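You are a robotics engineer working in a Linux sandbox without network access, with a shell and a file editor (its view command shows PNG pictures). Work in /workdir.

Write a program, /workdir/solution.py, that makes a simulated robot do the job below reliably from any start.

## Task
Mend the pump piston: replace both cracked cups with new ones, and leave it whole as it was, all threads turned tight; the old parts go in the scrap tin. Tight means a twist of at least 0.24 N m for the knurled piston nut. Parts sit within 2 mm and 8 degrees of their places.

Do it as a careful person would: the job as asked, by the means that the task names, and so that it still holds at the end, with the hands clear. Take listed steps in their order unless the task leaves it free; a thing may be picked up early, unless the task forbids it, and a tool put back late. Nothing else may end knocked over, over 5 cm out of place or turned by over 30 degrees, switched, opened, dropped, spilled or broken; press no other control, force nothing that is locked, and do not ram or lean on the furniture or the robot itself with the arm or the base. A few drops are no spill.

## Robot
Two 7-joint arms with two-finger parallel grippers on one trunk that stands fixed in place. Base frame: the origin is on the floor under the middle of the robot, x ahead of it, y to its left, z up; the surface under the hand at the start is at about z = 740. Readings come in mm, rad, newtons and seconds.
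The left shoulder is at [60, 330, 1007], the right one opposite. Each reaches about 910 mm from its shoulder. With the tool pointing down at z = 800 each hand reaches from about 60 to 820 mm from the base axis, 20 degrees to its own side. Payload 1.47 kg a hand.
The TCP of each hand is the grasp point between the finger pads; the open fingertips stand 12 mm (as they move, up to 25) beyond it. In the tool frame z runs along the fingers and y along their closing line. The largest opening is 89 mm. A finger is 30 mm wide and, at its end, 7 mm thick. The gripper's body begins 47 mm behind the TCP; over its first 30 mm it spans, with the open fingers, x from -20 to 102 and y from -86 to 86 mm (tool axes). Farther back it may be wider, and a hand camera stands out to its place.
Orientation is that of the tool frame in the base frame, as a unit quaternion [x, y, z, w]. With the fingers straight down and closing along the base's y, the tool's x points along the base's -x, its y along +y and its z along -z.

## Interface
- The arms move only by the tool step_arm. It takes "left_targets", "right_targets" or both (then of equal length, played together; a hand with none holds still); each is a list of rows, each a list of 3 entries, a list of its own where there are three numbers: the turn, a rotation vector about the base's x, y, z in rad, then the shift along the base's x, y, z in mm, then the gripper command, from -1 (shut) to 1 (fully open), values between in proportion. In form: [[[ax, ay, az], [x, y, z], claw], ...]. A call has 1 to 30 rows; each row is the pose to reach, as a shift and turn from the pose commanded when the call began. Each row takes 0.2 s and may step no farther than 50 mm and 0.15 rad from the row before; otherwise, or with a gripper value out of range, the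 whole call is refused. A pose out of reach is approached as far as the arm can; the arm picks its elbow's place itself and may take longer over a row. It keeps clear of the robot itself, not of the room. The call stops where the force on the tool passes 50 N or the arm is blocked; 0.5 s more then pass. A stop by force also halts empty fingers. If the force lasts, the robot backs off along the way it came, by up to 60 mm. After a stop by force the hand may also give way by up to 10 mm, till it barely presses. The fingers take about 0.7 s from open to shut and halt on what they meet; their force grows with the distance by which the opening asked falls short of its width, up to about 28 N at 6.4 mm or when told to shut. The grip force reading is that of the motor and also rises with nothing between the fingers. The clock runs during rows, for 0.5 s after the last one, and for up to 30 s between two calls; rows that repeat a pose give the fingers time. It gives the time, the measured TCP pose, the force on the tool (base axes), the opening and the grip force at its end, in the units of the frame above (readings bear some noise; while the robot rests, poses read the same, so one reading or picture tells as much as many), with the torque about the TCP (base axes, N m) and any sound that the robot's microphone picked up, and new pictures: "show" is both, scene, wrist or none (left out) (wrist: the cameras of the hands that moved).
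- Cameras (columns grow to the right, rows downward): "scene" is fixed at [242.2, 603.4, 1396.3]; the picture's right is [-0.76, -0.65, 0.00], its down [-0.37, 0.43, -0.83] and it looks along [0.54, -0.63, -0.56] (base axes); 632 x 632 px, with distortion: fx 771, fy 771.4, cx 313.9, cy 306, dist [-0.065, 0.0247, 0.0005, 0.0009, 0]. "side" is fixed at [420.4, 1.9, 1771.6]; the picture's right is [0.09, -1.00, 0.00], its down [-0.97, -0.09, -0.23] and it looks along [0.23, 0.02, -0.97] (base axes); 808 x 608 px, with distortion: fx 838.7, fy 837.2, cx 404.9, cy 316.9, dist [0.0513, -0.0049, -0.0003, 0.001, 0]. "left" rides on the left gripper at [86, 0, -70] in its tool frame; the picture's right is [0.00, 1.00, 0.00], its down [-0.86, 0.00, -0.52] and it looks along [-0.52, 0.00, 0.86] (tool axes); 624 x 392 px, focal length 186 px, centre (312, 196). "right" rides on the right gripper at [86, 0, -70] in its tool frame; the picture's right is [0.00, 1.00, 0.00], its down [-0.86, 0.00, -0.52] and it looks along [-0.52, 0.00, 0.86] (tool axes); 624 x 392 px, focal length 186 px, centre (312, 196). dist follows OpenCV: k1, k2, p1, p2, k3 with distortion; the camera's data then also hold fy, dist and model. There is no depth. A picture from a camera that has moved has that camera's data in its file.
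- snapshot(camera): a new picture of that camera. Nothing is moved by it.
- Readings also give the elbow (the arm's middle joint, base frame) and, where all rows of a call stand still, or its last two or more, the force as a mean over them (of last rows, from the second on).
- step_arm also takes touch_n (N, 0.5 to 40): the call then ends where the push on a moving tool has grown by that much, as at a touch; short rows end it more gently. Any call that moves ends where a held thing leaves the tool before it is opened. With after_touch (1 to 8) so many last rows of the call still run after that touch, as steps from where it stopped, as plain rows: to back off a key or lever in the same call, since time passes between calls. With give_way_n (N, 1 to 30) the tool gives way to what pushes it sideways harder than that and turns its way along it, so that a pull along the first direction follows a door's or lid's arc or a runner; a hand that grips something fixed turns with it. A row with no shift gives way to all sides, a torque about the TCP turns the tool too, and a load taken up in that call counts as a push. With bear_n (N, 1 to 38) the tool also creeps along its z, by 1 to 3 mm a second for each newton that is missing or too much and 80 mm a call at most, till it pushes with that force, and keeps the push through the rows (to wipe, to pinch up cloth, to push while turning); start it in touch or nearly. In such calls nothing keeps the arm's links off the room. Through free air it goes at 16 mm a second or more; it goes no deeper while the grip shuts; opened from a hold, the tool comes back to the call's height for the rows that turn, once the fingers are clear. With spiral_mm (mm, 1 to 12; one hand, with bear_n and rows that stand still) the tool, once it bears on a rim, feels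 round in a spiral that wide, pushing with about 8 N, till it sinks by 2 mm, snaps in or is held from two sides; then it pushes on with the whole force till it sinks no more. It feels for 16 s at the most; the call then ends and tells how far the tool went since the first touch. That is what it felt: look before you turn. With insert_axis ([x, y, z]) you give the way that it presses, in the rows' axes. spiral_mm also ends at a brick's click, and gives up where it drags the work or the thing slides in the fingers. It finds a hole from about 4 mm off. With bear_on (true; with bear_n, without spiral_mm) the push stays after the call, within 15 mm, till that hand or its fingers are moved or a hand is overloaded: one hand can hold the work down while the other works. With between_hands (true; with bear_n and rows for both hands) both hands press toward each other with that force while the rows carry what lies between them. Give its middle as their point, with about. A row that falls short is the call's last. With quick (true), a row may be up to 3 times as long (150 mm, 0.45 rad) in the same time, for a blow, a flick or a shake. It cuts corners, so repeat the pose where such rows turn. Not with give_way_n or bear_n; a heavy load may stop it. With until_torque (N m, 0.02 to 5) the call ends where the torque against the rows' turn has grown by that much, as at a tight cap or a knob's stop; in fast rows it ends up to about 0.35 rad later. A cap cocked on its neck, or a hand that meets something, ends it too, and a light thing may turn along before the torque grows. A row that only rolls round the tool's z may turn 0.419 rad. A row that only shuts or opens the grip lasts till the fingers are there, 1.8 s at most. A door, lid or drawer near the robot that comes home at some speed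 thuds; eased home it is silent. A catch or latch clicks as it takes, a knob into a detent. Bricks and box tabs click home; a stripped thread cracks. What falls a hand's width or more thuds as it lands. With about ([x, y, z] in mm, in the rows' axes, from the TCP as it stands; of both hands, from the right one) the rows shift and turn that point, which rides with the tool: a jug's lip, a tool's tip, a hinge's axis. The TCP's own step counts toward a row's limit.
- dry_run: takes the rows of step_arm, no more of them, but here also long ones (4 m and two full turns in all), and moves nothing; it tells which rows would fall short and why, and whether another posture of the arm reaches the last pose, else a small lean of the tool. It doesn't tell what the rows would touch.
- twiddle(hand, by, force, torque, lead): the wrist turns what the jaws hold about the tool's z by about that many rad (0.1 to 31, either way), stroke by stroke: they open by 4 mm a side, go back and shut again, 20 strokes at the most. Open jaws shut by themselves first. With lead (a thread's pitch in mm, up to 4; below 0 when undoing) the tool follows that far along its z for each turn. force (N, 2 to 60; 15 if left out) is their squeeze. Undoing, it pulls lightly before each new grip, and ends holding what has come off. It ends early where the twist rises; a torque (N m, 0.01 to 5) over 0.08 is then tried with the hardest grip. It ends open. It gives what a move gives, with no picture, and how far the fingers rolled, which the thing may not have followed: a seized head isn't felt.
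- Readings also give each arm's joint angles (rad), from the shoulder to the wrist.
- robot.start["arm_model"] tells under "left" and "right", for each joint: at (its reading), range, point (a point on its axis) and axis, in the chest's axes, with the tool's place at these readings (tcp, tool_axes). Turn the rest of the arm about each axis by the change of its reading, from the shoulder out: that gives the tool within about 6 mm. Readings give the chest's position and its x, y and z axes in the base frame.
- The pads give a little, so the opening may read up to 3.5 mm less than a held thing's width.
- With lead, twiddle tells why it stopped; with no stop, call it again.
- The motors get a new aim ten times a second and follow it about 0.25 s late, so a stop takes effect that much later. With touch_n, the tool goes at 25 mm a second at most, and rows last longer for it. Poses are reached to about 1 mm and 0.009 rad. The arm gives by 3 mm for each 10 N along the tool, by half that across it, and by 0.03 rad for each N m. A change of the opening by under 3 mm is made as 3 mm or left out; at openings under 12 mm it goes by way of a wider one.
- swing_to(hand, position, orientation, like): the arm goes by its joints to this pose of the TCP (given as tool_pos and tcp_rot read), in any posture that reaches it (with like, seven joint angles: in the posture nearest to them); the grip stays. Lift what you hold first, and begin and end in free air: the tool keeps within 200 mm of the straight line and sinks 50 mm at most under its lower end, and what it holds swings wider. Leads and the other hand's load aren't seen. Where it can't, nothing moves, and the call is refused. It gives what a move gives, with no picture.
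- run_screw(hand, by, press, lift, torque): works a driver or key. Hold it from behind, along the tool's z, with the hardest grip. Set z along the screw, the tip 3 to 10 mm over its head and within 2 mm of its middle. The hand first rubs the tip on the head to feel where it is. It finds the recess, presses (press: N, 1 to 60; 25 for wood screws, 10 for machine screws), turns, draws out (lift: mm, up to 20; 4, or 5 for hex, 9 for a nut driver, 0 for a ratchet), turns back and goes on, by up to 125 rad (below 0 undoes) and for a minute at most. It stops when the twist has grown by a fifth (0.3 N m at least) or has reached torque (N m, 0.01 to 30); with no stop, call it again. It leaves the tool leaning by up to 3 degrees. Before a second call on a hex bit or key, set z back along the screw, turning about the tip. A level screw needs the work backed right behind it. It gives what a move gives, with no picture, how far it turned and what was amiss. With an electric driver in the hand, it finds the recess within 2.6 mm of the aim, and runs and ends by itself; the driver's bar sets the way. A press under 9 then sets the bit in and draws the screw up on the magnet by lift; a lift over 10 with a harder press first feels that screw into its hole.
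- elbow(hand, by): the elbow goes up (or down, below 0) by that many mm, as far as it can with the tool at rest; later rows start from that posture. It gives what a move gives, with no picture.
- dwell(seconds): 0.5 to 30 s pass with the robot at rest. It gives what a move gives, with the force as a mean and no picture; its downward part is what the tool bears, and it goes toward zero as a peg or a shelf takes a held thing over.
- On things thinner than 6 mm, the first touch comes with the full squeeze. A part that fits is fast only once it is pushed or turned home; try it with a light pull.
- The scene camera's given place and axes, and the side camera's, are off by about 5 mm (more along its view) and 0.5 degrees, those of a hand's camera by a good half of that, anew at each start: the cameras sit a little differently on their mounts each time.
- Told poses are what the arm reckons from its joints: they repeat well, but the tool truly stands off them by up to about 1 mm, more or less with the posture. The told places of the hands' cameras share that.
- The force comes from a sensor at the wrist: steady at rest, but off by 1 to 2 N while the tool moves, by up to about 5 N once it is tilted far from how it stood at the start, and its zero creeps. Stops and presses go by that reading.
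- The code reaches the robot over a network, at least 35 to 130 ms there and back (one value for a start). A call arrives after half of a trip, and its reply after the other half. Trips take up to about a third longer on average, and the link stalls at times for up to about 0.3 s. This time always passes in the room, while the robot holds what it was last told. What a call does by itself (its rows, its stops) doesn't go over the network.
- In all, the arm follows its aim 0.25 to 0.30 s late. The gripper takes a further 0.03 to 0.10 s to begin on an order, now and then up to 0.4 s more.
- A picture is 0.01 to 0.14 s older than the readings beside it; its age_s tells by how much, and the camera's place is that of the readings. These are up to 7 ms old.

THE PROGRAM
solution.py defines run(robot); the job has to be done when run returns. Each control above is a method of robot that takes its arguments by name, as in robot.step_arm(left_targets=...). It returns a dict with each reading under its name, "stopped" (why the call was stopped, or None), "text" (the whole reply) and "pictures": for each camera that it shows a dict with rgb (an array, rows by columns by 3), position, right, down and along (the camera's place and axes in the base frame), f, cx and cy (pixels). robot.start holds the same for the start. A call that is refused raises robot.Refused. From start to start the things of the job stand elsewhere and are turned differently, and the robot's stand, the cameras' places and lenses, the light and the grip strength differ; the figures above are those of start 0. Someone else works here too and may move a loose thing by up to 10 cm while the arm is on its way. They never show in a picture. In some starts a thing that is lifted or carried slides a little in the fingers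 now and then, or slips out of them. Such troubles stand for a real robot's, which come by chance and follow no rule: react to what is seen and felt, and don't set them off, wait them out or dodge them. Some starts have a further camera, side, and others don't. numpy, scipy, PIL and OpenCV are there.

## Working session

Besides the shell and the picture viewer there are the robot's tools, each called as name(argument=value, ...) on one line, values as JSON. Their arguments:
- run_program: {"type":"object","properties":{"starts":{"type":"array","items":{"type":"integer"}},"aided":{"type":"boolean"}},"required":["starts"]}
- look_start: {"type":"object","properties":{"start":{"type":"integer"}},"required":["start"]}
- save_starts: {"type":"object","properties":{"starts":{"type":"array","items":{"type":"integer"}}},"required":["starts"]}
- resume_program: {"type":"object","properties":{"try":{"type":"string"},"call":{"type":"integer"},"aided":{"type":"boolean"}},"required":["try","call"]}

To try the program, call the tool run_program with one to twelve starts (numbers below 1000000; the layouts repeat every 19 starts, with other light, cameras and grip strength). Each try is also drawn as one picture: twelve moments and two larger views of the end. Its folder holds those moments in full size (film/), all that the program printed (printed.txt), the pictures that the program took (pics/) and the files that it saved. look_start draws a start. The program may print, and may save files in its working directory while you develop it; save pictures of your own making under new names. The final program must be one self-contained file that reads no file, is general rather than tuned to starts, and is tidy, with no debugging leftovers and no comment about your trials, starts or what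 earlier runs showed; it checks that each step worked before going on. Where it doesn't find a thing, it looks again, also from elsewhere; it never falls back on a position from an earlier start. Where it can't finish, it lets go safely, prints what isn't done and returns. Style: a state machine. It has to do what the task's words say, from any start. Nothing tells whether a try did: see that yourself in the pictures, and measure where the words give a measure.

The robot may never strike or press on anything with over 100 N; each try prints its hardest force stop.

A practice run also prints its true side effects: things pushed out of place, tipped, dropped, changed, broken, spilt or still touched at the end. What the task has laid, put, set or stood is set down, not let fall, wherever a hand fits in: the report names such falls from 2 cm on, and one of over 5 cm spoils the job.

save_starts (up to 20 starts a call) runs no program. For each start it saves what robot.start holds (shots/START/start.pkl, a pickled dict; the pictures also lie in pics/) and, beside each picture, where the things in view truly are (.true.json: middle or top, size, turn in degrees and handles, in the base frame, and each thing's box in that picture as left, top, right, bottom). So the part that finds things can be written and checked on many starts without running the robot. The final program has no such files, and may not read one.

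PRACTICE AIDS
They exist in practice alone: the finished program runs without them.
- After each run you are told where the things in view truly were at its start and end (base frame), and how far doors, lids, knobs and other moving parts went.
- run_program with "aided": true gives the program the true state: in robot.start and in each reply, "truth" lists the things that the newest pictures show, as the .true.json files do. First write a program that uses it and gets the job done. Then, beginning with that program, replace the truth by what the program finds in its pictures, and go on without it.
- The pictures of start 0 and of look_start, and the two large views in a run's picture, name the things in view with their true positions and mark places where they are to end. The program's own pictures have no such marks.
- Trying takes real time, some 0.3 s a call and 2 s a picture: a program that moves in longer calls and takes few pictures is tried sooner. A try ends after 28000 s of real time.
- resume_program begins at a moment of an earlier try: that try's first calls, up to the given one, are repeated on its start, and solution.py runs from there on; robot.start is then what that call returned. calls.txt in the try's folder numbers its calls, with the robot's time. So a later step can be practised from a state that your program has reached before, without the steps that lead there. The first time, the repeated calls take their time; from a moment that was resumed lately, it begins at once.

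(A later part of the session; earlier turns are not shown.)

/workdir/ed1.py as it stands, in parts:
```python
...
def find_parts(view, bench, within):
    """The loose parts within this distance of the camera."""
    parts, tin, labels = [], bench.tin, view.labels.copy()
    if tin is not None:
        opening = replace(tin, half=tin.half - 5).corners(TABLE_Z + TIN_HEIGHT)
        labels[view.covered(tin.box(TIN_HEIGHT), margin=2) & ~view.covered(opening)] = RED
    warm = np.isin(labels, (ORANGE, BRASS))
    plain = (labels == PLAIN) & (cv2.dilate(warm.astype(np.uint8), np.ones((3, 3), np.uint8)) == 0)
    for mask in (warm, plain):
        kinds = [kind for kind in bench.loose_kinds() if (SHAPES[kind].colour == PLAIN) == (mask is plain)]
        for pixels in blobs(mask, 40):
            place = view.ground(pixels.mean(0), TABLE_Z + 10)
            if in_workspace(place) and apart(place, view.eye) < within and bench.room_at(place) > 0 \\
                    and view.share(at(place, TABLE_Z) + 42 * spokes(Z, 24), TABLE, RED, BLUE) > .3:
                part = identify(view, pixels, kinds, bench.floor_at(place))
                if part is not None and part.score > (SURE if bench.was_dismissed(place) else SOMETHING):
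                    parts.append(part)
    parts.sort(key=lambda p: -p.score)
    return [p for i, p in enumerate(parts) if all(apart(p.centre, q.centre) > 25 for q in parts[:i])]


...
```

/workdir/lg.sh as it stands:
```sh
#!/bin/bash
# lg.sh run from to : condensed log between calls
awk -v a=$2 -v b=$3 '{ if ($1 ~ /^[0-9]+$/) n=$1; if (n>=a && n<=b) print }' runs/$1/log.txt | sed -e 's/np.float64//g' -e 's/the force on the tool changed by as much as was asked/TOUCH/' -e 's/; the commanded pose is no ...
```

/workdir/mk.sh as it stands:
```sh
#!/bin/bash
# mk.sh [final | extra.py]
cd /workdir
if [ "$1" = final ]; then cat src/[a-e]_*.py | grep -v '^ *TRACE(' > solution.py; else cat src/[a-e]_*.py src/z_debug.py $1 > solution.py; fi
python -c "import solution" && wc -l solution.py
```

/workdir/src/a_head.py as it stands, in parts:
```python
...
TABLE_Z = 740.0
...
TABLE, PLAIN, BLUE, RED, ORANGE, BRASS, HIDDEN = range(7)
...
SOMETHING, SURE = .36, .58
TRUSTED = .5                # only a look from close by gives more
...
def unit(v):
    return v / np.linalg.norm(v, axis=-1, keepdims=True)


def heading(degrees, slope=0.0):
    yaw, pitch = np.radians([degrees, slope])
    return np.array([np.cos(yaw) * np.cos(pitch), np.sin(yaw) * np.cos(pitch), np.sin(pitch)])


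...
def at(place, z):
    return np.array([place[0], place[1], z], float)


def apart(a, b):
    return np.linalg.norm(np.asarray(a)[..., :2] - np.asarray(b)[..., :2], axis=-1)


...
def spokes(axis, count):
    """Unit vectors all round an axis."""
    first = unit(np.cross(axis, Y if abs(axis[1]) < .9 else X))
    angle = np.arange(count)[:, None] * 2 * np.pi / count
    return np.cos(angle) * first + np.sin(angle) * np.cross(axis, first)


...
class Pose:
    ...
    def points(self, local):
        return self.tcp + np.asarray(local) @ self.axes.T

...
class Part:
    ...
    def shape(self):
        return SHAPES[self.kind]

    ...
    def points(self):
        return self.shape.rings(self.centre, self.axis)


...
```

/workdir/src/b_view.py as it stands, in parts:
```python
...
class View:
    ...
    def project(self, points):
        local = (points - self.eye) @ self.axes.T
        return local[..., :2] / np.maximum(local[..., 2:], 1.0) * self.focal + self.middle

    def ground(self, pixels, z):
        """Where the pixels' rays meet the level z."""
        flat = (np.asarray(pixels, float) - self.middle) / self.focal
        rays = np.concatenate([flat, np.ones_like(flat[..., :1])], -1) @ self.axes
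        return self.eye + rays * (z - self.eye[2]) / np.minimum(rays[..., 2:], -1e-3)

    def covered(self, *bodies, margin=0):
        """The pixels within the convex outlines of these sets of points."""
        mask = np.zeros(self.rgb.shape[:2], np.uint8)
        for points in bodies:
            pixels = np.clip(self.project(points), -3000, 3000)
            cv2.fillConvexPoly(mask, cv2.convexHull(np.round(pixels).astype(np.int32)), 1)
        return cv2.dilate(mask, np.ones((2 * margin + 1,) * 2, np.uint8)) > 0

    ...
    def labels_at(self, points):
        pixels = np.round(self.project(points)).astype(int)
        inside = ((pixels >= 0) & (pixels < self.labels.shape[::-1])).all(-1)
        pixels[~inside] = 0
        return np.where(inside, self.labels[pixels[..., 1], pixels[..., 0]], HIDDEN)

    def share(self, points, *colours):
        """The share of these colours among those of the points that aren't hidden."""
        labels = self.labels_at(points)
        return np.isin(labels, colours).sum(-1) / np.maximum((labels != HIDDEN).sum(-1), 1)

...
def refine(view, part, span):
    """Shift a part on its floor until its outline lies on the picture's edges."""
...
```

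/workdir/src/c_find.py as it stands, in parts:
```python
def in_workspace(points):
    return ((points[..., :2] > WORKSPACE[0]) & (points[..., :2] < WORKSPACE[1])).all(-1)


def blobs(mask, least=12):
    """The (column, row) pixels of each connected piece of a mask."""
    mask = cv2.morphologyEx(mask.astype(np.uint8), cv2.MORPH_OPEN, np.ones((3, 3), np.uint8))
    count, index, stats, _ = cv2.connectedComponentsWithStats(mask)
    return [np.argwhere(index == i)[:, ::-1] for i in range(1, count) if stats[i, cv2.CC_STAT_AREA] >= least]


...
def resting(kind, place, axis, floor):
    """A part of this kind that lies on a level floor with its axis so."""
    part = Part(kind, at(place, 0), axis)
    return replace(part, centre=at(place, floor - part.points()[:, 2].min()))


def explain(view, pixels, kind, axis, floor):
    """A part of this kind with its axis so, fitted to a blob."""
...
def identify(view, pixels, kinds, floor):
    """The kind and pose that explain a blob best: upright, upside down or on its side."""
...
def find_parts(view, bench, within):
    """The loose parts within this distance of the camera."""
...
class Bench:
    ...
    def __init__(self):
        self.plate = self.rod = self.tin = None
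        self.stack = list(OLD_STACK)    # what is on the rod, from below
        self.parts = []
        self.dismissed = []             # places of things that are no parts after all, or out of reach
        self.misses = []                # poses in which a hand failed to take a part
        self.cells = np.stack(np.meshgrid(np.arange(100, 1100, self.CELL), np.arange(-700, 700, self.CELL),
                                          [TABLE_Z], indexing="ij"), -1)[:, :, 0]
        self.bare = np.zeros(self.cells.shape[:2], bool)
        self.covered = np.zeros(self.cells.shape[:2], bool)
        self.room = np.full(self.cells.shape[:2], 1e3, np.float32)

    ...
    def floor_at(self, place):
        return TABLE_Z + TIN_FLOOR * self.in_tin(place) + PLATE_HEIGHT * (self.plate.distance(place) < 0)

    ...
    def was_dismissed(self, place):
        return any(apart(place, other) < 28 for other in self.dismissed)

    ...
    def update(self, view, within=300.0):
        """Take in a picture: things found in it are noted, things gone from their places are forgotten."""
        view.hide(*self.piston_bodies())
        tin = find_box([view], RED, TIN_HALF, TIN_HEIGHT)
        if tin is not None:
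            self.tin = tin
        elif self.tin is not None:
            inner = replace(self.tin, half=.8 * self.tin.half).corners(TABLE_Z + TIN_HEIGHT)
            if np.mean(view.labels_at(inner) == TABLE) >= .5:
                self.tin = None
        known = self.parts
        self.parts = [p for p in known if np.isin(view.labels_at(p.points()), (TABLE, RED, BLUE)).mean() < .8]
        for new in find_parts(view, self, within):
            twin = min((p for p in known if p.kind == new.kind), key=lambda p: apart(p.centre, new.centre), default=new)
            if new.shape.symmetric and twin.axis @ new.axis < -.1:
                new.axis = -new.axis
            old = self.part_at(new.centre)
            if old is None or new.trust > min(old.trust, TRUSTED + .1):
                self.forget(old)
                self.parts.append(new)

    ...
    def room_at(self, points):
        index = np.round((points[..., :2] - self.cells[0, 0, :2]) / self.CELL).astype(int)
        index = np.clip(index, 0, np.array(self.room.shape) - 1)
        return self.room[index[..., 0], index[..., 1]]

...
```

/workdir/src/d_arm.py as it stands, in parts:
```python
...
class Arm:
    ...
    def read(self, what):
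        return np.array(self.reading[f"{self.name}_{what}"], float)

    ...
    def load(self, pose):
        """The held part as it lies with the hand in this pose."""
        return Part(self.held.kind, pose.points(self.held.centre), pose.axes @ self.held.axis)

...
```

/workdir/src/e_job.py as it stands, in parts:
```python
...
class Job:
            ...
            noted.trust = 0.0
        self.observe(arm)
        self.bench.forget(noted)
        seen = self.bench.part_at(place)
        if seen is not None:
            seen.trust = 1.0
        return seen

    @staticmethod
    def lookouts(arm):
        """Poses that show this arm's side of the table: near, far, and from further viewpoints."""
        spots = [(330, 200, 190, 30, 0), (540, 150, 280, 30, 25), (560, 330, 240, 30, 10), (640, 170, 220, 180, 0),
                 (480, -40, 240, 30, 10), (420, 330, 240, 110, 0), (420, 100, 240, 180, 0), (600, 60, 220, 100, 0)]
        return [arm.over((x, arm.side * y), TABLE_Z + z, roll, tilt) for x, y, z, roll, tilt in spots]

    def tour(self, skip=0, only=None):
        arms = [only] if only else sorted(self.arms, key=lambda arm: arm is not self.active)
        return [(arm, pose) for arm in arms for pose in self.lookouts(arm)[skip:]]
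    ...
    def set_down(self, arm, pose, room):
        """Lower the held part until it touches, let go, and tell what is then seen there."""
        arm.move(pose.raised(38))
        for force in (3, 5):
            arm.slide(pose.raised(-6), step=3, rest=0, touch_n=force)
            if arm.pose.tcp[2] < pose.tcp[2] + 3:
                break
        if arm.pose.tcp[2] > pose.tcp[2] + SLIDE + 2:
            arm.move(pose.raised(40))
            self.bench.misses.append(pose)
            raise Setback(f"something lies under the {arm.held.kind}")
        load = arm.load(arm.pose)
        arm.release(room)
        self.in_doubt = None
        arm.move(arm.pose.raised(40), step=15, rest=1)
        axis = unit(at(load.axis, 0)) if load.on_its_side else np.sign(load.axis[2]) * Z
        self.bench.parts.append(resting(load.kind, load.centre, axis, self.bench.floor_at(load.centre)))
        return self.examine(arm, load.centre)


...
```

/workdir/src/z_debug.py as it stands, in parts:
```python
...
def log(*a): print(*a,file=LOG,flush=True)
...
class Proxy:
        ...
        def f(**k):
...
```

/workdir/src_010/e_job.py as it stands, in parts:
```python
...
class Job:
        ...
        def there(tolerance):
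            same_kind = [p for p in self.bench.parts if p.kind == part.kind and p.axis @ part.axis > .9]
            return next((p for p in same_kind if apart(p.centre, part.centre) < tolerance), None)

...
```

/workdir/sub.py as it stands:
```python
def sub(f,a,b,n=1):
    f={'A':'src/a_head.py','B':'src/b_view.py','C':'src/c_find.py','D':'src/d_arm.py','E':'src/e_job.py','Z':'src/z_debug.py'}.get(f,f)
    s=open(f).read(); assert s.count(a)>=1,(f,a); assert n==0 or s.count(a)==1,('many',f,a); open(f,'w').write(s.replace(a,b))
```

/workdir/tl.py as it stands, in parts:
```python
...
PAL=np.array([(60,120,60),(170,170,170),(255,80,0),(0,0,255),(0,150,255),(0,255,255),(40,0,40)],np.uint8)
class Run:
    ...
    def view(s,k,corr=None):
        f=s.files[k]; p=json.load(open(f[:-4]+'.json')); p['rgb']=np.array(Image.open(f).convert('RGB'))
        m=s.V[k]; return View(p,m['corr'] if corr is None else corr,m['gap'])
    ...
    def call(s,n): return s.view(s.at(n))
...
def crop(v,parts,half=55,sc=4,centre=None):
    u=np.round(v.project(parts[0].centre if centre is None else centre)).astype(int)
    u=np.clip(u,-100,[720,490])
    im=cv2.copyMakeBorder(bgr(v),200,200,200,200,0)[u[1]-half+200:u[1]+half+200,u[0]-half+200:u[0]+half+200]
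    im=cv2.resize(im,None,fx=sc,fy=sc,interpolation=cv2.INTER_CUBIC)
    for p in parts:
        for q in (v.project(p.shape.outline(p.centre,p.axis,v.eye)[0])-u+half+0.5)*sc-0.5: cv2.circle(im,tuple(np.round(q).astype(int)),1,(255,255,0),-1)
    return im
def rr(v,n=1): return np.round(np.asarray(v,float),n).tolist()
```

run_program(starts=[2,9], aided=true)

```text
start 2: the program ran to its end; ended at 1126 s after 617 calls; force stops 0; side effects: none; picture: runs/015_start2/film.png
truly, at the start (base frame, mm): new cup middle [477.0, 23.0, 747.0], turned -108.0 degrees; piston spacer middle [600.0, -10.0, 830.0], turned -90.0 degrees; new cup middle [599.0, 219.0, 747.0], turned -17.0 degrees; piston follower middle [600.0, -10.0, 857.0], turned -90.0 degrees; knurled piston nut middle [600.0, -10.0, 876.0], turned -90.0 degrees; cracked cup middle [600.0, -10.0, 822.0], turned -90.0 degrees; cracked cup middle [600.0, -10.0, 849.0], turned -90.0 degrees; scrap top [680.0, -240.0, 744.0], turned -90.0 degrees
truly, at the end (base frame, mm): new cup middle [599.0, -10.0, 822.0], turned -96.0 degrees; piston spacer middle [600.0, -10.0, 830.0], turned 175.0 degrees; new cup middle [600.0, -10.0, 849.0], turned -59.0 degrees; piston follower middle [600.0, -10.0, 857.0], turned -104.0 degrees; knurled piston nut middle [600.0, -10.0, 876.0], turned 109.0 degrees; cracked cup middle [680.0, -280.0, 751.0], turned -166.0 degrees; cracked cup middle [680.0, -202.0, 751.0], turned -168.0 degrees; scrap top [680.0, -240.0, 744.0], turned -90.0 degrees
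[call 108] setback the follower slipped out of the right hand
  call 201 ['heard: thud']
[call 201] flip setback nut the nut slipped out of the left hand
after step 0 [('cup', [0.0, 0.0, 1.0]), ('follower', [0.1, 0.9, -0.3]), ('spacer', [0.1, 1.0, 0.0]), ('cup', [0.0, 0.0, 1.0]), ('nut', [0.6, 0.8, 0.0])]
   truth [('ew cup', 0), ('spacer', 90), ('ew cup', 0), ('llower', 108), ('on nut', 90), ('ed cup', 0), ('ed cup', 0)]
after step 1 [('nut', [-0.0, -0.0, -1.0]), ('cup', [0.0, 0.0, 1.0]), ('follower', [-0.0, -0.0, -1.0]), ('spacer', [-0.0, -0.0, -1.0]), ('cup', [0.0, 0.0, 1.0])]
   truth [('ew cup', 0), ('spacer', 180), ('ew cup', 0), ('llower', 180), ('on nut', 0), ('ed cup', 0), ('ed cup', 0)]
[call 505] Setback in park: the follower slipped out of the left hand
[call 537] Setback in fit: the nut slipped out of the right hand
The nut bears a twist of 0.51 N m.
The piston is mended.
fitter right rod [600.0, -10.1] calls 617 looks 115 steps 36 clock 1125.8

start 9: the program ran to its end; ended at 2269 s after 1286 calls; force stops 0; side effects: none; picture: runs/015_start9/film.png
truly, at the start (base frame, mm): new cup middle [525.0, 101.0, 747.0], turned -105.0 degrees; piston spacer middle [600.0, -10.0, 830.0], turned -90.0 degrees; new cup middle [683.0, 229.0, 747.0], turned 160.0 degrees; piston follower middle [600.0, -10.0, 857.0], turned -90.0 degrees; knurled piston nut middle [600.0, -10.0, 876.0], turned -90.0 degrees; cracked cup middle [600.0, -10.0, 822.0], turned -90.0 degrees; cracked cup middle [600.0, -10.0, 849.0], turned -90.0 degrees; scrap top [680.0, -240.0, 744.0], turned -90.0 degrees
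truly, at the end (base frame, mm): new cup middle [600.0, -10.0, 822.0], turned 46.0 degrees; piston spacer middle [600.0, -10.0, 830.0], turned 62.0 degrees; new cup middle [600.0, -10.0, 849.0], turned -151.0 degrees; piston follower middle [600.0, -10.0, 857.0], turned -48.0 degrees; knurled piston nut middle [600.0, -10.0, 876.0], turned -168.0 degrees; cracked cup middle [681.0, -278.0, 751.0], turned -165.0 degrees; cracked cup middle [680.0, -202.0, 751.0], turned -169.0 degrees; scrap top [680.0, -240.0, 744.0], turned -90.0 degrees
flip setback follower the follower is not between the fingers
flip setback follower the follower is not between the fingers
after step 0 [('follower', [-0.5, -0.8, -0.3]), ('spacer', [-0.0, -1.0, -0.0]), ('cup', [0.0, 0.0, 1.0]), ('cup', [0.0, 0.0, 1.0]), ('nut', [-0.1, 1.0, 0.0])]
   truth [('ew cup', 0), ('spacer', 90), ('ew cup', 0), ('llower', 108), ('on nut', 90), ('ed cup', 0), ('ed cup', 0)]
after step 1 [('cup', [0.0, 0.0, 1.0]), ('nut', [-0.0, -0.0, -1.0]), ('follower', [-0.0, -0.0, -1.0]), ('spacer', [-0.0, -0.0, -1.0]), ('cup', [0.0, 0.0, 1.0])]
   truth []
[call 542] Setback in fetch: the follower is not to be seen
[call 623] Setback in fit: the nut passes over the thread, so it is upside down
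[call 738] Setback in fit: the nut passes over the thread, so it is upside down
[call 853] Setback in fit: the nut passes over the thread, so it is upside down
[call 963] Setback in fit: the nut passes over the thread, so it is upside down
The nut has not come tight on its seat; it is taken off and started anew.
[call 1167] Setback in fit: the nut passes over the thread, so it is upside down
The nut bears a twist of 0.40 N m.
The piston is mended.
fitter right rod [601.0, -10.2] calls 1286 looks 262 steps 129 clock 2269.0
```

```bash
cd /workdir && ./lg.sh 015_start9 505 760 | grep -E 'PICK|held|SETBACK|==|ROD|touch_n|bear' | cut -c1-230 | head -90
```

```text
!! SETBACK the follower is not to be seen
== recover [cup, spacer, cup] owed 0 doubt None
== fetch [cup, spacer, cup] owed 0 doubt None
== fetch [cup, spacer, cup] owed 0 doubt None
== fetch [cup, spacer, cup] owed 0 doubt None
  PICK follower [499.7, -180.8, 751.5] [-0, -0, -1] 0.82 
 563 t=994.9 r step n7 d=[0, 0, -30] w=0.00 p=[499.6, -175.2, 774.2] F=[-1.2, 1.1, 0.2] Tz=0.11 g=54.1/0.1 j7=-0.87 el=1234 {touch_n: 6}  
== park [cup, spacer, cup] owed 0 doubt None
 568 look right (held, follower, [440, 60, 928.8], )
 570 t=1007.3 r step n15 d=[0, 0, -44] w=0.00 p=[438.4, 38.4, 766.5] F=[-0.8, 0.8, -0.7] Tz=-0.1 g=38.8/27.8 j7=-2.55 el=1234 {touch_n: 3} stopped in row 15 (right hand): TOUCH; the commanded pose now lies on the rows line, as far
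== fetch [cup, spacer, cup] owed 0 doubt None
  PICK follower [442.1, 65.2, 757.6] [0.08, 0.95, -0.31] 0.72 
 580 t=1023 r step n9 d=[-0.6, 0.2, -36] w=0.00 p=[441.9, 69.3, 775.6] F=[-0.8, 0.6, 0] Tz=0.01 g=53.2/0 j7=-0.96 el=1220 {touch_n: 6}  
== park [cup, spacer, cup] owed 0 doubt None
 585 look right (held, follower, [440, 60, 921.6], )
 587 t=1034.1 r step n15 d=[0, 0, -44] w=0.00 p=[438.7, 48.6, 776] F=[-0.3, 1.1, -0.7] Tz=-0.06 g=38.8/27.8 j7=-2.54 el=1238 {touch_n: 3} stopped in row 15 (right hand): TOUCH; the commanded pose now lies on the rows line, as far 
== fetch [cup, spacer, cup] owed 0 doubt None
  PICK follower [439.1, 44.1, 751.5] [0, 0, 1] 0.85 
 598 t=1048.8 r step n9 d=[0.5, -0.4, -36] w=0.00 p=[439.4, 43, 776.7] F=[-1.2, 0.5, 0] Tz=0.02 g=45.2/0.1 j7=-1.81 el=1236 {touch_n: 6}  
== fit [cup, spacer, cup] owed 0 doubt None
 604 t=1060.7 r step n19 d=[0, 0, -55.7] w=0.00 p=[601.5, -10.8, 888.1] F=[0.3, 1.8, -1.2] Tz=0 g=28.7/27.5 j7=-2.62 el=1209 {touch_n: 4} stopped in row 17 (right hand): TOUCH; the commanded pose now lies on the rows line, as far 
 605 t=1062.3 r step n4 d=[-0.5, 0.6, -10.9] w=0.00 p=[601.7, -10.9, 883.3] F=[2.7, 2.2, -0.8] Tz=0.01 g=28.7/28.3 j7=-2.63 el=1209 {touch_n: 7} stopped in row 4 (right hand): TOUCH; the commanded pose now lies on the rows line, a
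  ROD follower 106 ((106.8), (0.8351876252190319)) 
== fetch [cup, spacer, cup, follower] owed 0 doubt None
  PICK nut [440.4, -57.3, 747.5] [0, 0, 1] 0.75 
 617 t=1075.2 r step n9 d=[1.3, 0.4, -36] w=0.00 p=[439.1, -57.1, 767.1] F=[-1.1, 0.7, 0.2] Tz=0 g=51.2/0.1 j7=-1.84 el=1260 {touch_n: 6}  
== fit [cup, spacer, cup, follower] owed 0 doubt None
 623 t=1086.7 r step n22 d=[0, 0, -32.7] w=0.00 p=[599.8, -9.6, 896.2] F=[-0.6, 0.6, 0.7] Tz=0 g=35.2/28.2 j7=-2.64 el=1209 {touch_n: 4} stopped in row 21 (right hand): TOUCH; the commanded pose now lies on the rows line, as far a
!! SETBACK the nut passes over the thread, so it is upside down
== recover [cup, spacer, cup, follower] owed 0 doubt nut
== lift_off [cup, spacer, cup, follower] owed 0 doubt nut
 624 t=1088.5 r step n5 d=[0, 0, 20.8] w=0.00 p=[599.8, -10.6, 917.3] F=[-0.9, 0.8, -0.8] Tz=0 g=35.2/28.2 j7=-2.63 el=1213 {touch_n: 14}  
 626 look right (held, nut, [599.8, -9.6, 916.3], TRUE nut [599, -10, 917] tilt 180 yaw -155 z [909, 924])
== park [cup, spacer, cup, follower] owed 0 doubt nut
 628 look right (held, nut, [460, -60, 916.3], TRUE nut [459, -61, 915] tilt 180 yaw 159 z [908, 923])
 630 t=1097.5 r step n15 d=[0, 0, -44] w=0.00 p=[460.3, -60.4, 767.2] F=[-0.8, 0.4, 0.7] Tz=0.01 g=35.2/27.8 j7=-1.90 el=1250 {touch_n: 3} stopped in row 15 (right hand): TOUCH; the commanded pose now lies on the rows line, as far
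== fetch [cup, spacer, cup, follower] owed 0 doubt None
  PICK nut [458.1, -61.2, 747.5] [-0, -0, -1] 0.65 TRUE nut [460, -61, 747] tilt 180 yaw 159 z [740, 755]
 642 t=1113.7 l step n7 d=[0, 0, -30] w=0.00 p=[453, -63.2, 770.8] F=[0.1, 0.3, 0.3] Tz=-0.07 g=52/0 j7=-1.00 el=1224 {touch_n: 6}  
== park [cup, spacer, cup, follower] owed 0 doubt None
 649 look left (held, nut, [440, -80, 928.7], TRUE nut [440, -80, 928] tilt 95 yaw -172 z [902, 954])
 651 t=1129.8 l step n15 d=[0, 0, -44] w=0.00 p=[439.2, -57.2, 766.4] F=[1, 0.1, 0.6] Tz=-0.03 g=36/28.4 j7=-2.68 el=1232 {touch_n: 3} stopped in row 15 (left hand): TOUCH; the commanded pose now lies on the rows line, as far alon
== fetch [cup, spacer, cup, follower] owed 0 doubt None
== fetch [cup, spacer, cup, follower] owed 0 doubt None
== fetch [cup, spacer, cup, follower] owed 0 doubt None
  PICK nut [431.3, -80.7, 757.6] [0, 1, 0] 0.41 TRUE nut [431, -79, 758] tilt 90 yaw -177 z [736, 780]
 714 t=1239.5 r step n7 d=[0, 0, -30] w=0.00 p=[431.1, -75.7, 775.3] F=[-1.2, 0.6, 0.9] Tz=0.02 g=51.7/0 j7=-1.18 el=1271 {touch_n: 6}  
== park [cup, spacer, cup, follower] owed 0 doubt None
 719 look right (held, nut, [420, -20, 921.4], TRUE nut [418, -19, 922] tilt 145 yaw -178 z [904, 940])
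 721 t=1251.6 r step n15 d=[0, 0, -44] w=0.00 p=[417.8, -32.4, 768.5] F=[-0.7, -0.3, 0.5] Tz=-0.09 g=35.5/28 j7=-2.55 el=1227 {touch_n: 3} stopped in row 15 (right hand): TOUCH; the commanded pose now lies on the rows line, as far
== fetch [cup, spacer, cup, follower] owed 0 doubt None
  PICK nut [419.9, -22.7, 747.5] [0, 0, 1] 0.67 TRUE nut [418, -23, 747] tilt 180 yaw -177 z [740, 755]
 732 t=1269.1 r step n9 d=[0.9, 0.6, -36] w=0.00 p=[420, -22.5, 767.2] F=[-1.1, 0.7, 0.6] Tz=0.01 g=52.4/0 j7=-3.05 el=1245 {touch_n: 6}  
== fit [cup, spacer, cup, follower] owed 0 doubt None
 738 t=1279.8 r step n22 d=[0, 0, -32.7] w=0.00 p=[601.4, -10.2, 896.3] F=[0.7, -0.4, -0.9] Tz=0.01 g=35.5/27.7 j7=-2.79 el=1186 {touch_n: 4} stopped in row 20 (right hand): TOUCH; the commanded pose now lies on the rows line, as 
!! SETBACK the nut passes over the thread, so it is upside down
== recover [cup, spacer, cup, follower] owed 0 doubt nut
== lift_off [cup, spacer, cup, follower] owed 0 doubt nut
 739 t=1281.4 r step n5 d=[0, 0, 20.6] w=0.00 p=[600.5, -9.4, 917.7] F=[-0.9, 0.5, -0.4] Tz=0 g=35.5/28.4 j7=-2.78 el=1191 {touch_n: 14}  
 741 look right (held, nut, [601.4, -10.2, 916.3], TRUE nut [599, -9, 917] tilt 180 yaw 162 z [910, 925])
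== park [cup, spacer, cup, follower] owed 0 doubt nut
 743 look right (held, nut, [460, -60, 916.3], TRUE nut [458, -59, 917] tilt 180 yaw 116 z [909, 924])
 745 t=1290.4 r step n15 d=[0, 0, -44] w=0.00 p=[459.6, -59.4, 767.1] F=[-0.9, 0.7, 1.1] Tz=0 g=35.5/28.1 j7=-2.15 el=1215 {touch_n: 3} stopped in row 15 (right hand): TOUCH; the commanded pose now lies on the rows line, as far al
== fetch [cup, spacer, cup, follower] owed 0 doubt None
  PICK nut [456.5, -58.1, 747.5] [-0, -0, -1] 0.70 
 757 t=1307.4 l step n7 d=[0, 0, -30] w=0.00 p=[451, -60.9, 770.9] F=[0.5, 0.2, 0.2] Tz=-0.05 g=50.3/0.1 j7=-1.01 el=1226 {touch_n: 6}  
== park [cup, spacer, cup, follower] owed 0 doubt None
```

```bash
cd /workdir && ./lg.sh 015_start9 651 714 | grep -E 'BENCH|look|SETBACK|==' | sed -e 's/(cracked cup[^)]*),*//g' | cut -c1-200 | head -60; echo; ./lg.sh 015_start9 765 1290 | grep -E 'PICK|SETBACK|== (fit|tig|uns|scr)|ROD' | cut -c1-150
```

```text
 654 look left 
  BENCH ([662.7, -227.4], 89) [  ] 1.4s
== fetch [cup, spacer, cup, follower] owed 0 doubt None
 661 look right 
  BENCH ([679.8, -241.6], 91) [  ] 0.1s
== fetch [cup, spacer, cup, follower] owed 0 doubt None
 665 look right 
  BENCH ([676.7, -238.8], 90) [  ] 0.7s
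 668 look right 
  BENCH ([679.8, -239.4], 90) [  ] 0.8s
 670 look right 
  BENCH ([679.7, -241.1], 90) [  ] 0.7s
 673 look right 
  BENCH ([681.6, -237.8], 90) [  ] 0.2s
 677 look right 
  BENCH ([677.6, -234.3], 90) [  ] 1.7s
 680 look right 
  BENCH ([677.6, -234.3], 90) [  ] 0.4s
 682 look right 
  BENCH ([677.6, -234.3], 90) [  ] 0.8s
 684 look right 
  BENCH ([681.8, -242.1], 90) [  ] 1.6s
 688 look left 
  BENCH None [  ] 0.6s
 691 look left 
  BENCH None [  ] 1.3s
 693 look left 
  BENCH None [  ] 0.0s
 696 look left 
  BENCH None [ ] 1.1s
 700 look left 
  BENCH None [  (nut, 431.2, -78.1, 0, 0.44, 0.23)] 1.9s
 705 look left 
  BENCH ([659.4, -226.7], 88) [  (nut, 431.3, -78.7, 0, 0.4, 0.43)] 0.8s
== fetch [cup, spacer, cup, follower] owed 0 doubt None
 710 look right 
  BENCH ([659.4, -226.7], 88) [  (nut, 431.3, -78.7, 0, 0.4, 1)] 0.8s
 712 look right 
  BENCH ([671.2, -229.4], 90) [  (nut, 431.3, -80.7, 0, 0.41, 0.44)] 0.7s

  PICK nut [435.6, -80.5, 757.6] [0, 1, 0] 0.40 TRUE nut [434, -80, 758] tilt 90 yaw -177 z [735, 781]
  PICK nut [414.4, -24.5, 747.5] [0, 0, 1] 0.68 TRUE nut [413, -25, 747] tilt 180 yaw 142 z [740, 755]
== fit [cup, spacer, cup, follower] owed 0 doubt None
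!! SETBACK the nut passes over the thread, so it is upside down
  PICK nut [456.9, -58.4, 747.5] [-0, -0, -1] 0.69 TRUE nut [459, -58, 747] tilt 180 yaw 75 z [740, 755]
  PICK nut [451.9, -80.2, 757.6] [0, 1, 0] 0.43 TRUE nut [451, -79, 758] tilt 90 yaw -177 z [738, 778]
  PICK nut [417.9, -22.2, 747.5] [0, 0, 1] 0.69 TRUE nut [416, -23, 747] tilt 180 yaw 162 z [740, 755]
== fit [cup, spacer, cup, follower] owed 0 doubt None
!! SETBACK the nut passes over the thread, so it is upside down
  PICK nut [456.3, -59.6, 747.5] [-0, -0, -1] 0.62 TRUE nut [459, -60, 747] tilt 180 yaw 95 z [740, 755]
  PICK nut [448.5, -80.4, 757.6] [0, 1, 0] 0.37 TRUE nut [449, -79, 758] tilt 90 yaw -177 z [737, 779]
  PICK nut [420.2, -21.6, 747.5] [0, 0, 1] 0.65 TRUE nut [418, -22, 747] tilt 180 yaw -179 z [740, 755]
== fit [cup, spacer, cup, follower] owed 0 doubt None
== screw_on [cup, spacer, cup, follower, nut] owed 0 doubt None
  ROD nut 129 ((131.4), (0.8223150281421194)) TRUE nut [600, -10, 876] tilt 180 yaw 159 z [869, 884]
== tighten [cup, spacer, cup, follower, nut] owed 0 doubt None
== unscrew [cup, spacer, cup, follower, nut] owed 0 doubt None
  ROD nut 129 ((131.8), (0.8579061518338407)) TRUE nut [601, -10, 876] tilt 180 yaw -120 z [869, 884]
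  PICK nut [460.4, -60.7, 747.5] [0, 0, 1] 0.74 TRUE nut [459, -60, 747] tilt 180 yaw 124 z [740, 755]
== fit [cup, spacer, cup, follower] owed 0 doubt None
!! SETBACK the nut passes over the thread, so it is upside down
  PICK nut [457.8, -58.7, 747.5] [-0, -0, -1] 0.68 
  PICK nut [438.5, -78.8, 757.6] [0.09, -1, -0] 0.41 TRUE nut [439, -79, 758] tilt 90 yaw -178 z [738, 779]
  PICK nut [441.7, -75.7, 747.5] [0, 0, 1] 0.75 TRUE nut [441, -76, 747] tilt 0 yaw 178 z [740, 755]
== fit [cup, spacer, cup, follower] owed 0 doubt None
== screw_on [cup, spacer, cup, follower, nut] owed 0 doubt None
  ROD nut 129 ((141.4), (0.8393215521650269)) TRUE nut [600, -10, 887] tilt 0 yaw -135 z [879, 894]
== tighten [cup, spacer, cup, follower, nut] owed 0 doubt None
  ROD nut 129 ((130.6), (0.8467164084160395)) TRUE nut [600, -10, 876] tilt 0 yaw -168 z [869, 884]
```

```bash
cd /workdir && python - <<'EOF'
from tl import *
R=Run('015_start9'); ims=[]
for n in (654,661,665,700,705,712):
    v=R.call(n); p=resting('nut',(431,-79),heading(92),740); f=refine(v,p,5)
    print(n,rr(f.centre),round(f.score,2),round(np.linalg.norm(v.eye-f.centre)))
    a=crop(v,[],half=35,sc=4,centre=f.centre); b=crop(v,[f],half=35,sc=4)
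    u=np.round(v.project(f.centre)).astype(int); L=cv2.copyMakeBorder(PAL[v.labels],200,200,200,200,0)[u[1]+165:u[1]+235,u[0]+165:u[0]+235]
    ims.append(np.vstack([a,b,cv2.resize(L,None,fx=4,fy=4,interpolation=0)]))
cv2.imwrite('m.png',np.hstack(ims))
EOF
```

```text
654 [429.7, -78.7, 757.6] 0.43 158
661 [431.0, -79.0, 757.6] 0.0 278Traceback (most recent call last):
  File "<stdin>", line 8, in <module>
cv2.error: OpenCV(4.12.0) /io/opencv/modules/imgproc/src/resize.cpp:4208: error: (-215:Assertion failed) !ssize.empty() in function 'resize'
```

View /workdir/m.png

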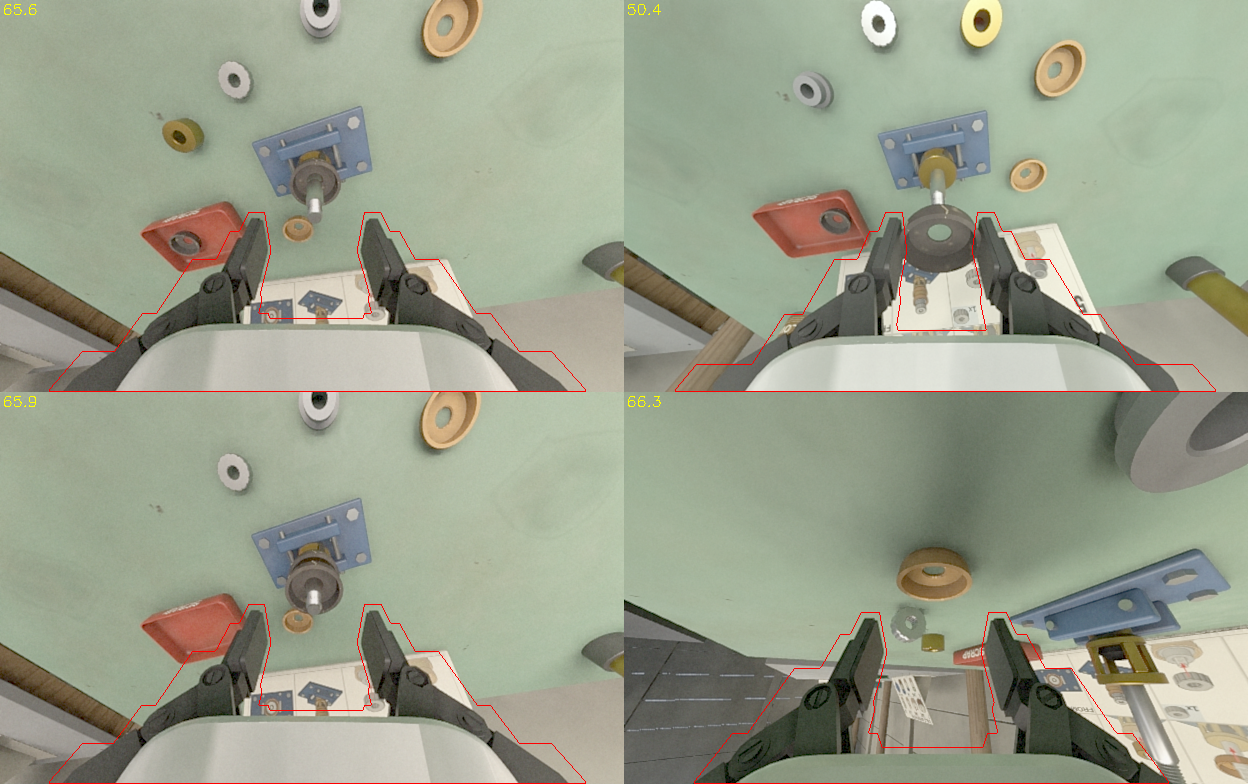

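```bash
cd /workdir && python - <<'EOF'
from tl import *
R=Run('015_start9'); ims=[]
for n in (654,665,677,700,705,712):
    v=R.call(n); p=resting('nut',(431,-79),heading(92),740); f=refine(v,p,5)
    print(n,rr(f.centre),round(f.score,2),round(np.linalg.norm(v.eye-f.centre)))
    if f.score==0: continue
    a=crop(v,[],half=35,sc=3,centre=f.centre); b=crop(v,[f],half=35,sc=3)
    u=np.round(v.project(f.centre)).astype(int); L=cv2.copyMakeBorder(PAL[v.labels],200,200,200,200,0)[u[1]+165:u[1]+235,u[0]+165:u[0]+235]
    ims.append(np.vstack([a,b,cv2.resize(L,None,fx=3,fy=3,interpolation=0)]))
cv2.imwrite('m2.png',np.hstack(ims))
EOF
```

```text
654 [429.7, -78.7, 757.6] 0.43 158
665 [434.9, -78.0, 757.6] 0.4 329
677 [432.3, -78.7, 757.6] 0.53 298
700 [431.1, -78.1, 757.6] 0.45 281
705 [431.4, -78.3, 757.6] 0.42 156
712 [431.3, -80.4, 757.6] 0.48 154
```

View /workdir/m2.png

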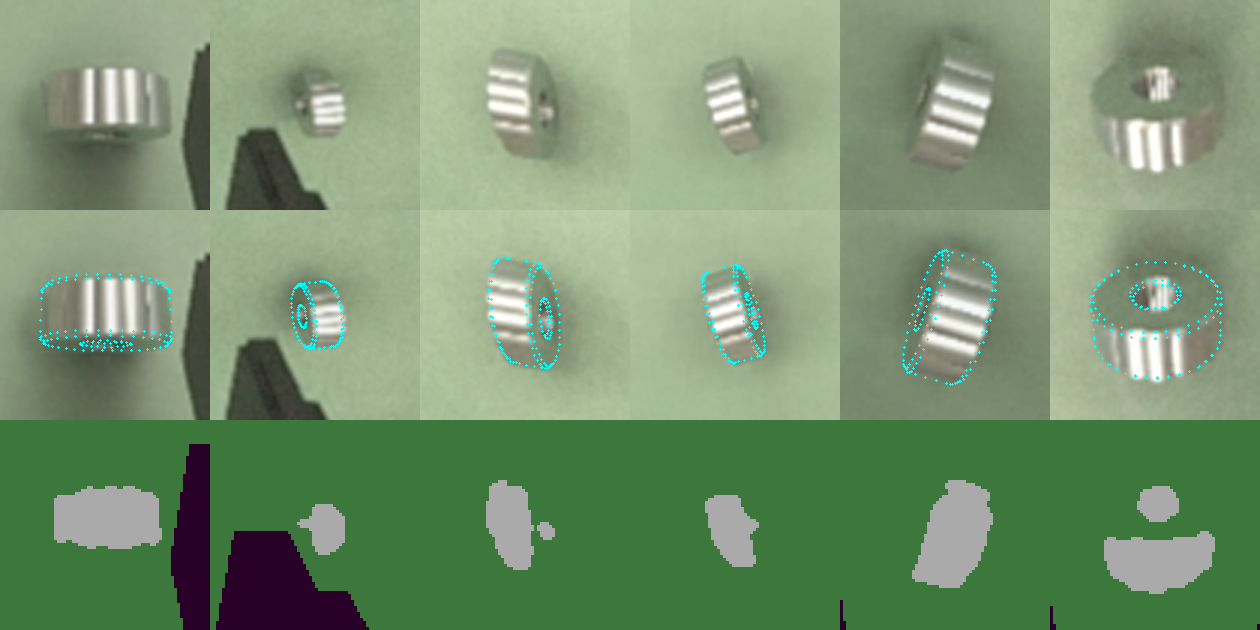

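```bash
cd /workdir && ./lg.sh 015_start9 440 560 | grep -E 'BENCH|SETBACK|==' | sed -e 's/(cracked cup, 6[78][^)]*),*//g' | cut -c1-200 | tail -42
cat > ed6.py <<'EOF'
from sub import sub
sub('C','''            if in_workspace(place) and apart(place, view.eye) < within and bench.room_at(place) > 0 \\
                    and view.share(at(place, TABLE_Z) + 42 * spokes(Z, 24), TABLE, RED, BLUE) > .3:
                part = identify(view, pixels, kinds, bench.floor_at(place))
                if part is not None and part.score > SOMETHING \\
                        and (part.trust > TRUSTED or not bench.was_dismissed(part.centre)):
                    parts.append(part)
''','''            around = at(place, TABLE_Z) + 42 * spokes(Z, 24)
            if in_workspace(place) and apart(place, view.eye) < within and bench.room_at(place) > 0 \\
                    and view.share(around, TABLE, RED, BLUE) > .3:
                alone = np.mean(view.labels_at(around) == TABLE) > .7 and bench.room_at(place) > 40
                part = identify(view, pixels, kinds, bench.floor_at(place))
                if part is not None and part.score > (SOMETHING / 2 if alone else SOMETHING) \\
                        and (part.trust > TRUSTED or not bench.was_dismissed(part.centre)):
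                    parts.append(part)
''')
sub('C','''        known = self.parts
        self.parts = [p for p in known if np.isin(view.labels_at(p.points()), (TABLE, RED, BLUE)).mean() < .8]
        for new in find_parts(view, self, within):
            twin = min((p for p in known if p.kind == new.kind), key=lambda p: apart(p.centre, new.centre), default=new)
            if new.shape.symmetric and twin.axis @ new.axis < -.1:
''','''        self.parts = [p for p in self.parts if not view.shows_empty(p.points())]
        for new in find_parts(view, self, within):
            if new.shape.symmetric and self.laid.get(new.kind, Z) @ new.axis < -.1:
''')
sub('C','''        self.dismissed = []             # places''','''        self.laid = {}                  # for each kind, the axis with which it was last set down
        self.dismissed = []             # places''')
sub('B','''    @staticmethod
    def sample(''','''    def shows_empty(self, body):
        """Whether the place of this body is in view, with nothing but table, tin or fixture there."""
        return np.mean(self.labels_at(body) != HIDDEN) > .8 \\
            and np.isin(self.labels[self.covered(body)], (TABLE, RED, BLUE, HIDDEN)).mean() > .85

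    @staticmethod
    def sample(''')
sub('E','''        axis = unit(at(load.axis, 0)) if load.on_its_side else np.sign(load.axis[2]) * Z
        self.bench.parts.append(resting(load.kind, load.centre, axis, self.bench.floor_at(load.centre)))
''','''        self.bench.laid[load.kind] = load.axis
''')
EOF
python ed6.py; ./mk.sh
```

```text
== fetch [cup, spacer] owed 0 doubt None
  BENCH ([678.9, -233.8], 89) [  (nut, 439.9, -57.5, 1, 0.78, 0.39), (follower, 500.9, -180.1, -1, 0.78, 0.41), (cup, 683.2, 230.9, 1, 0.78, 0.39)] 0.0s
  BENCH ([678.9, -233.8], 89) [  (nut, 439.9, -57.5, 1, 0.78, 0.39), (follower, 500.9, -180.1, -1, 0.78, 0.41), (cup, 682.9, 229.6, 1, 0.86, 0.86)] 0.1s
== park [cup, spacer] owed 0 doubt None
  BENCH ([678.9, -233.8], 89) [  (nut, 438.5, -54.9, 1, 0.84, 0.42), (follower, 497, -175.7, -1, 0.83, 0.43)] 0.3s
  BENCH ([678.9, -233.8], 89) [  (follower, 497, -175.7, -1, 0.83, 0.43), (cup, 462, 41.4, 1, 0.87, 0.87), (nut, 437.9, -55.5, 1, 0.69, 0.69)] 0.2s
== fetch [cup, spacer] owed 0 doubt None
  BENCH ([678.9, -233.8], 89) [  (follower, 497, -175.7, -1, 0.83, 0.43), (cup, 462, 41.4, 1, 0.87, 1), (nut, 437.9, -55.5, 1, 0.69, 0.69)] 0.2s
  BENCH ([678.9, -233.8], 89) [  (follower, 497, -175.7, -1, 0.83, 0.43), (nut, 437.9, -55.5, 1, 0.69, 0.69), (cup, 464.1, 40, 1, 0.84, 0.84)] 0.1s
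== fit [cup, spacer] owed 0 doubt None
  BENCH ([680.4, -234.3], 87) [  (follower, 497, -175.7, -1, 0.83, 0.43), (nut, 437.9, -55.5, 1, 0.69, 0.69)] 0.3s
== fetch [cup, spacer, cup] owed 0 doubt None
  BENCH ([674.7, -233.4], 90) [ (follower, 497, -175.7, -1, 0.83, 0.43), (nut, 437.9, -55.5, 1, 0.69, 0.69), ] 1.2s
  BENCH ([674.7, -233.4], 90) [ (nut, 437.9, -55.5, 1, 0.69, 0.69),  (cracked cup, 499.3, -195, -1, 0.58, 0.61)] 2.7s
== fetch [cup, spacer, cup] owed 0 doubt None
  BENCH ([679.2, -241.9], 92) [(nut, 437.9, -55.5, 1, 0.69, 0.69), (cracked cup, 499.3, -195, -1, 0.58, 1),  ] 0.2s
== fetch [cup, spacer, cup] owed 0 doubt None
  BENCH ([676.6, -239.3], 89) [(nut, 437.9, -55.5, 1, 0.69, 0.69), (cracked cup, 499.3, -195, -1, 0.58, 1),  ] 0.3s
  BENCH ([679.6, -239.3], 90) [(nut, 437.9, -55.5, 1, 0.69, 0.69), (cracked cup, 499.3, -195, -1, 0.58, 1),  ] 1.9s
  BENCH ([679.8, -241.5], 90) [(nut, 437.9, -55.5, 1, 0.69, 0.69), (cracked cup, 499.3, -195, -1, 0.58, 1),  ] 2.4s
  BENCH ([681.9, -238.1], 90) [(nut, 437.9, -55.5, 1, 0.69, 0.69), (cracked cup, 499.3, -195, -1, 0.58, 1),  ] 2.0s
  BENCH ([678.5, -235], 90) [(nut, 437.9, -55.5, 1, 0.69, 0.69), (cracked cup, 499.3, -195, -1, 0.58, 1),  ] 2.2s
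  BENCH ([678.5, -235], 90) [(nut, 437.9, -55.5, 1, 0.69, 0.69), (cracked cup, 499.3, -195, -1, 0.58, 1),  ] 0.8s
  BENCH ([678.5, -235], 90) [(nut, 437.9, -55.5, 1, 0.69, 0.69), (cracked cup, 499.3, -195, -1, 0.58, 1),  ] 0.9s
  BENCH ([681.7, -242.4], 90) [(nut, 437.9, -55.5, 1, 0.69, 0.69), (cracked cup, 499.3, -195, -1, 0.58, 1),  ] 1.8s
  BENCH None [(nut, 437.9, -55.5, 1, 0.69, 0.69), (cracked cup, 499.3, -195, -1, 0.58, 1),  ] 0.2s
  BENCH None [(nut, 437.9, -55.5, 1, 0.69, 0.69), (cracked cup, 499.3, -195, -1, 0.58, 1),  ] 2.3s
  BENCH None [(nut, 437.9, -55.5, 1, 0.69, 0.69), (cracked cup, 499.3, -195, -1, 0.58, 1),  ] 0.0s
  BENCH None [(nut, 437.9, -55.5, 1, 0.69, 0.69), (cracked cup, 499.3, -195, -1, 0.58, 1),  ] 1.5s
  BENCH None [(nut, 437.9, -55.5, 1, 0.69, 0.69), (cracked cup, 499.3, -195, -1, 0.58, 1),  ] 3.9s
  BENCH None [(nut, 437.9, -55.5, 1, 0.69, 0.69), (cracked cup, 499.3, -195, -1, 0.58, 1),  ] 0.0s
  BENCH None [(nut, 437.9, -55.5, 1, 0.69, 0.69), (cracked cup, 499.3, -195, -1, 0.58, 1),  ] 0.1s
  BENCH None [(nut, 437.9, -55.5, 1, 0.69, 0.69), (cracked cup, 499.3, -195, -1, 0.58, 1),  ] 0.1s
!! SETBACK the follower is not to be seen
== recover [cup, spacer, cup] owed 0 doubt None
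  BENCH None [(cracked cup, 499.3, -195, -1, 0, 0),   (nut, 438.2, -55.4, 1, 0.79, 0.24)] 0.1s
== fetch [cup, spacer, cup] owed 0 doubt None
  BENCH None [(cracked cup, 499.3, -195, -1, 0, 0),   (nut, 438.4, -56.9, 1, 0.74, 0.74)] 0.1s
== fetch [cup, spacer, cup] owed 0 doubt None
  BENCH None [ (follower, 497.9, -179.6, -1, 0.82, 0.85), (nut, 439.1, -57.7, 1, 0.68, 0.64), (cracked cup, 690.7, -202.1, 1, 0.46, 0.2)] 2.6s
== fetch [cup, spacer, cup] owed 0 doubt None
  BENCH ([675, -234.4], 90) [(follower, 497.9, -179.6, -1, 0.82, 1), (nut, 439.1, -57.7, 1, 0.68, 0.64),  ] 1.1s
1542 solution.py
```

```bash
cd /workdir && grep -B1 'cracked cup., 499.3, -195.0, -1.0, 0.58, 0.61' runs/015_start9/log.txt | head -1; python - <<'EOF'
from tl import *
import re
L=open('runs/015_start9/log.txt').read().split('\n'); i=[k for k,l in enumerate(L) if '499.3, -195.0, -1.0, 0.58, 0.61' in l][0]; n=int(L[i-1].split()[0])
R=Run('015_start9'); v=R.call(n); ims=[]
px=[p for p in blobs(v.labels==PLAIN,40) if apart(v.ground(p.mean(0),750),(499,-185))<30][0]
for kind in ('follower','cracked cup'):
    f=explain(v,px,kind,-Z,740); print(kind,rr(f.centre),f.score,refine(v,f,3).score); ims.append(crop(v,[f],half=55,sc=3,centre=at((499,-182),751)))
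f=refine(v,resting('follower',(499,-180),-Z,740),5); print(f); ims.append(crop(v,[f],half=55,sc=3,centre=at((499,-182),751)))
u=np.round(v.project(at((499,-182),751))).astype(int); Lb=cv2.copyMakeBorder(PAL[v.labels],200,200,200,200,0)[u[1]+145:u[1]+255,u[0]+145:u[0]+255]
ims.append(cv2.resize(Lb,None,fx=3,fy=3,interpolation=0)); cv2.imwrite('m2.png',np.hstack(ims))
EOF
```

```text
 490 look right 
follower [498.7, -157.5, 751.5] 0.0 0.19427896414765677
cracked cup [498.7, -162.5, 747.5] 0.0 0.208323032974535
Part(kind='follower', centre=array([ 499.40740741, -180.22222222,  751.5       ]), axis=array([-0., -0., -1.]), score=0.8204544603639814, trust=np.float64(0.8204544603639814))
```

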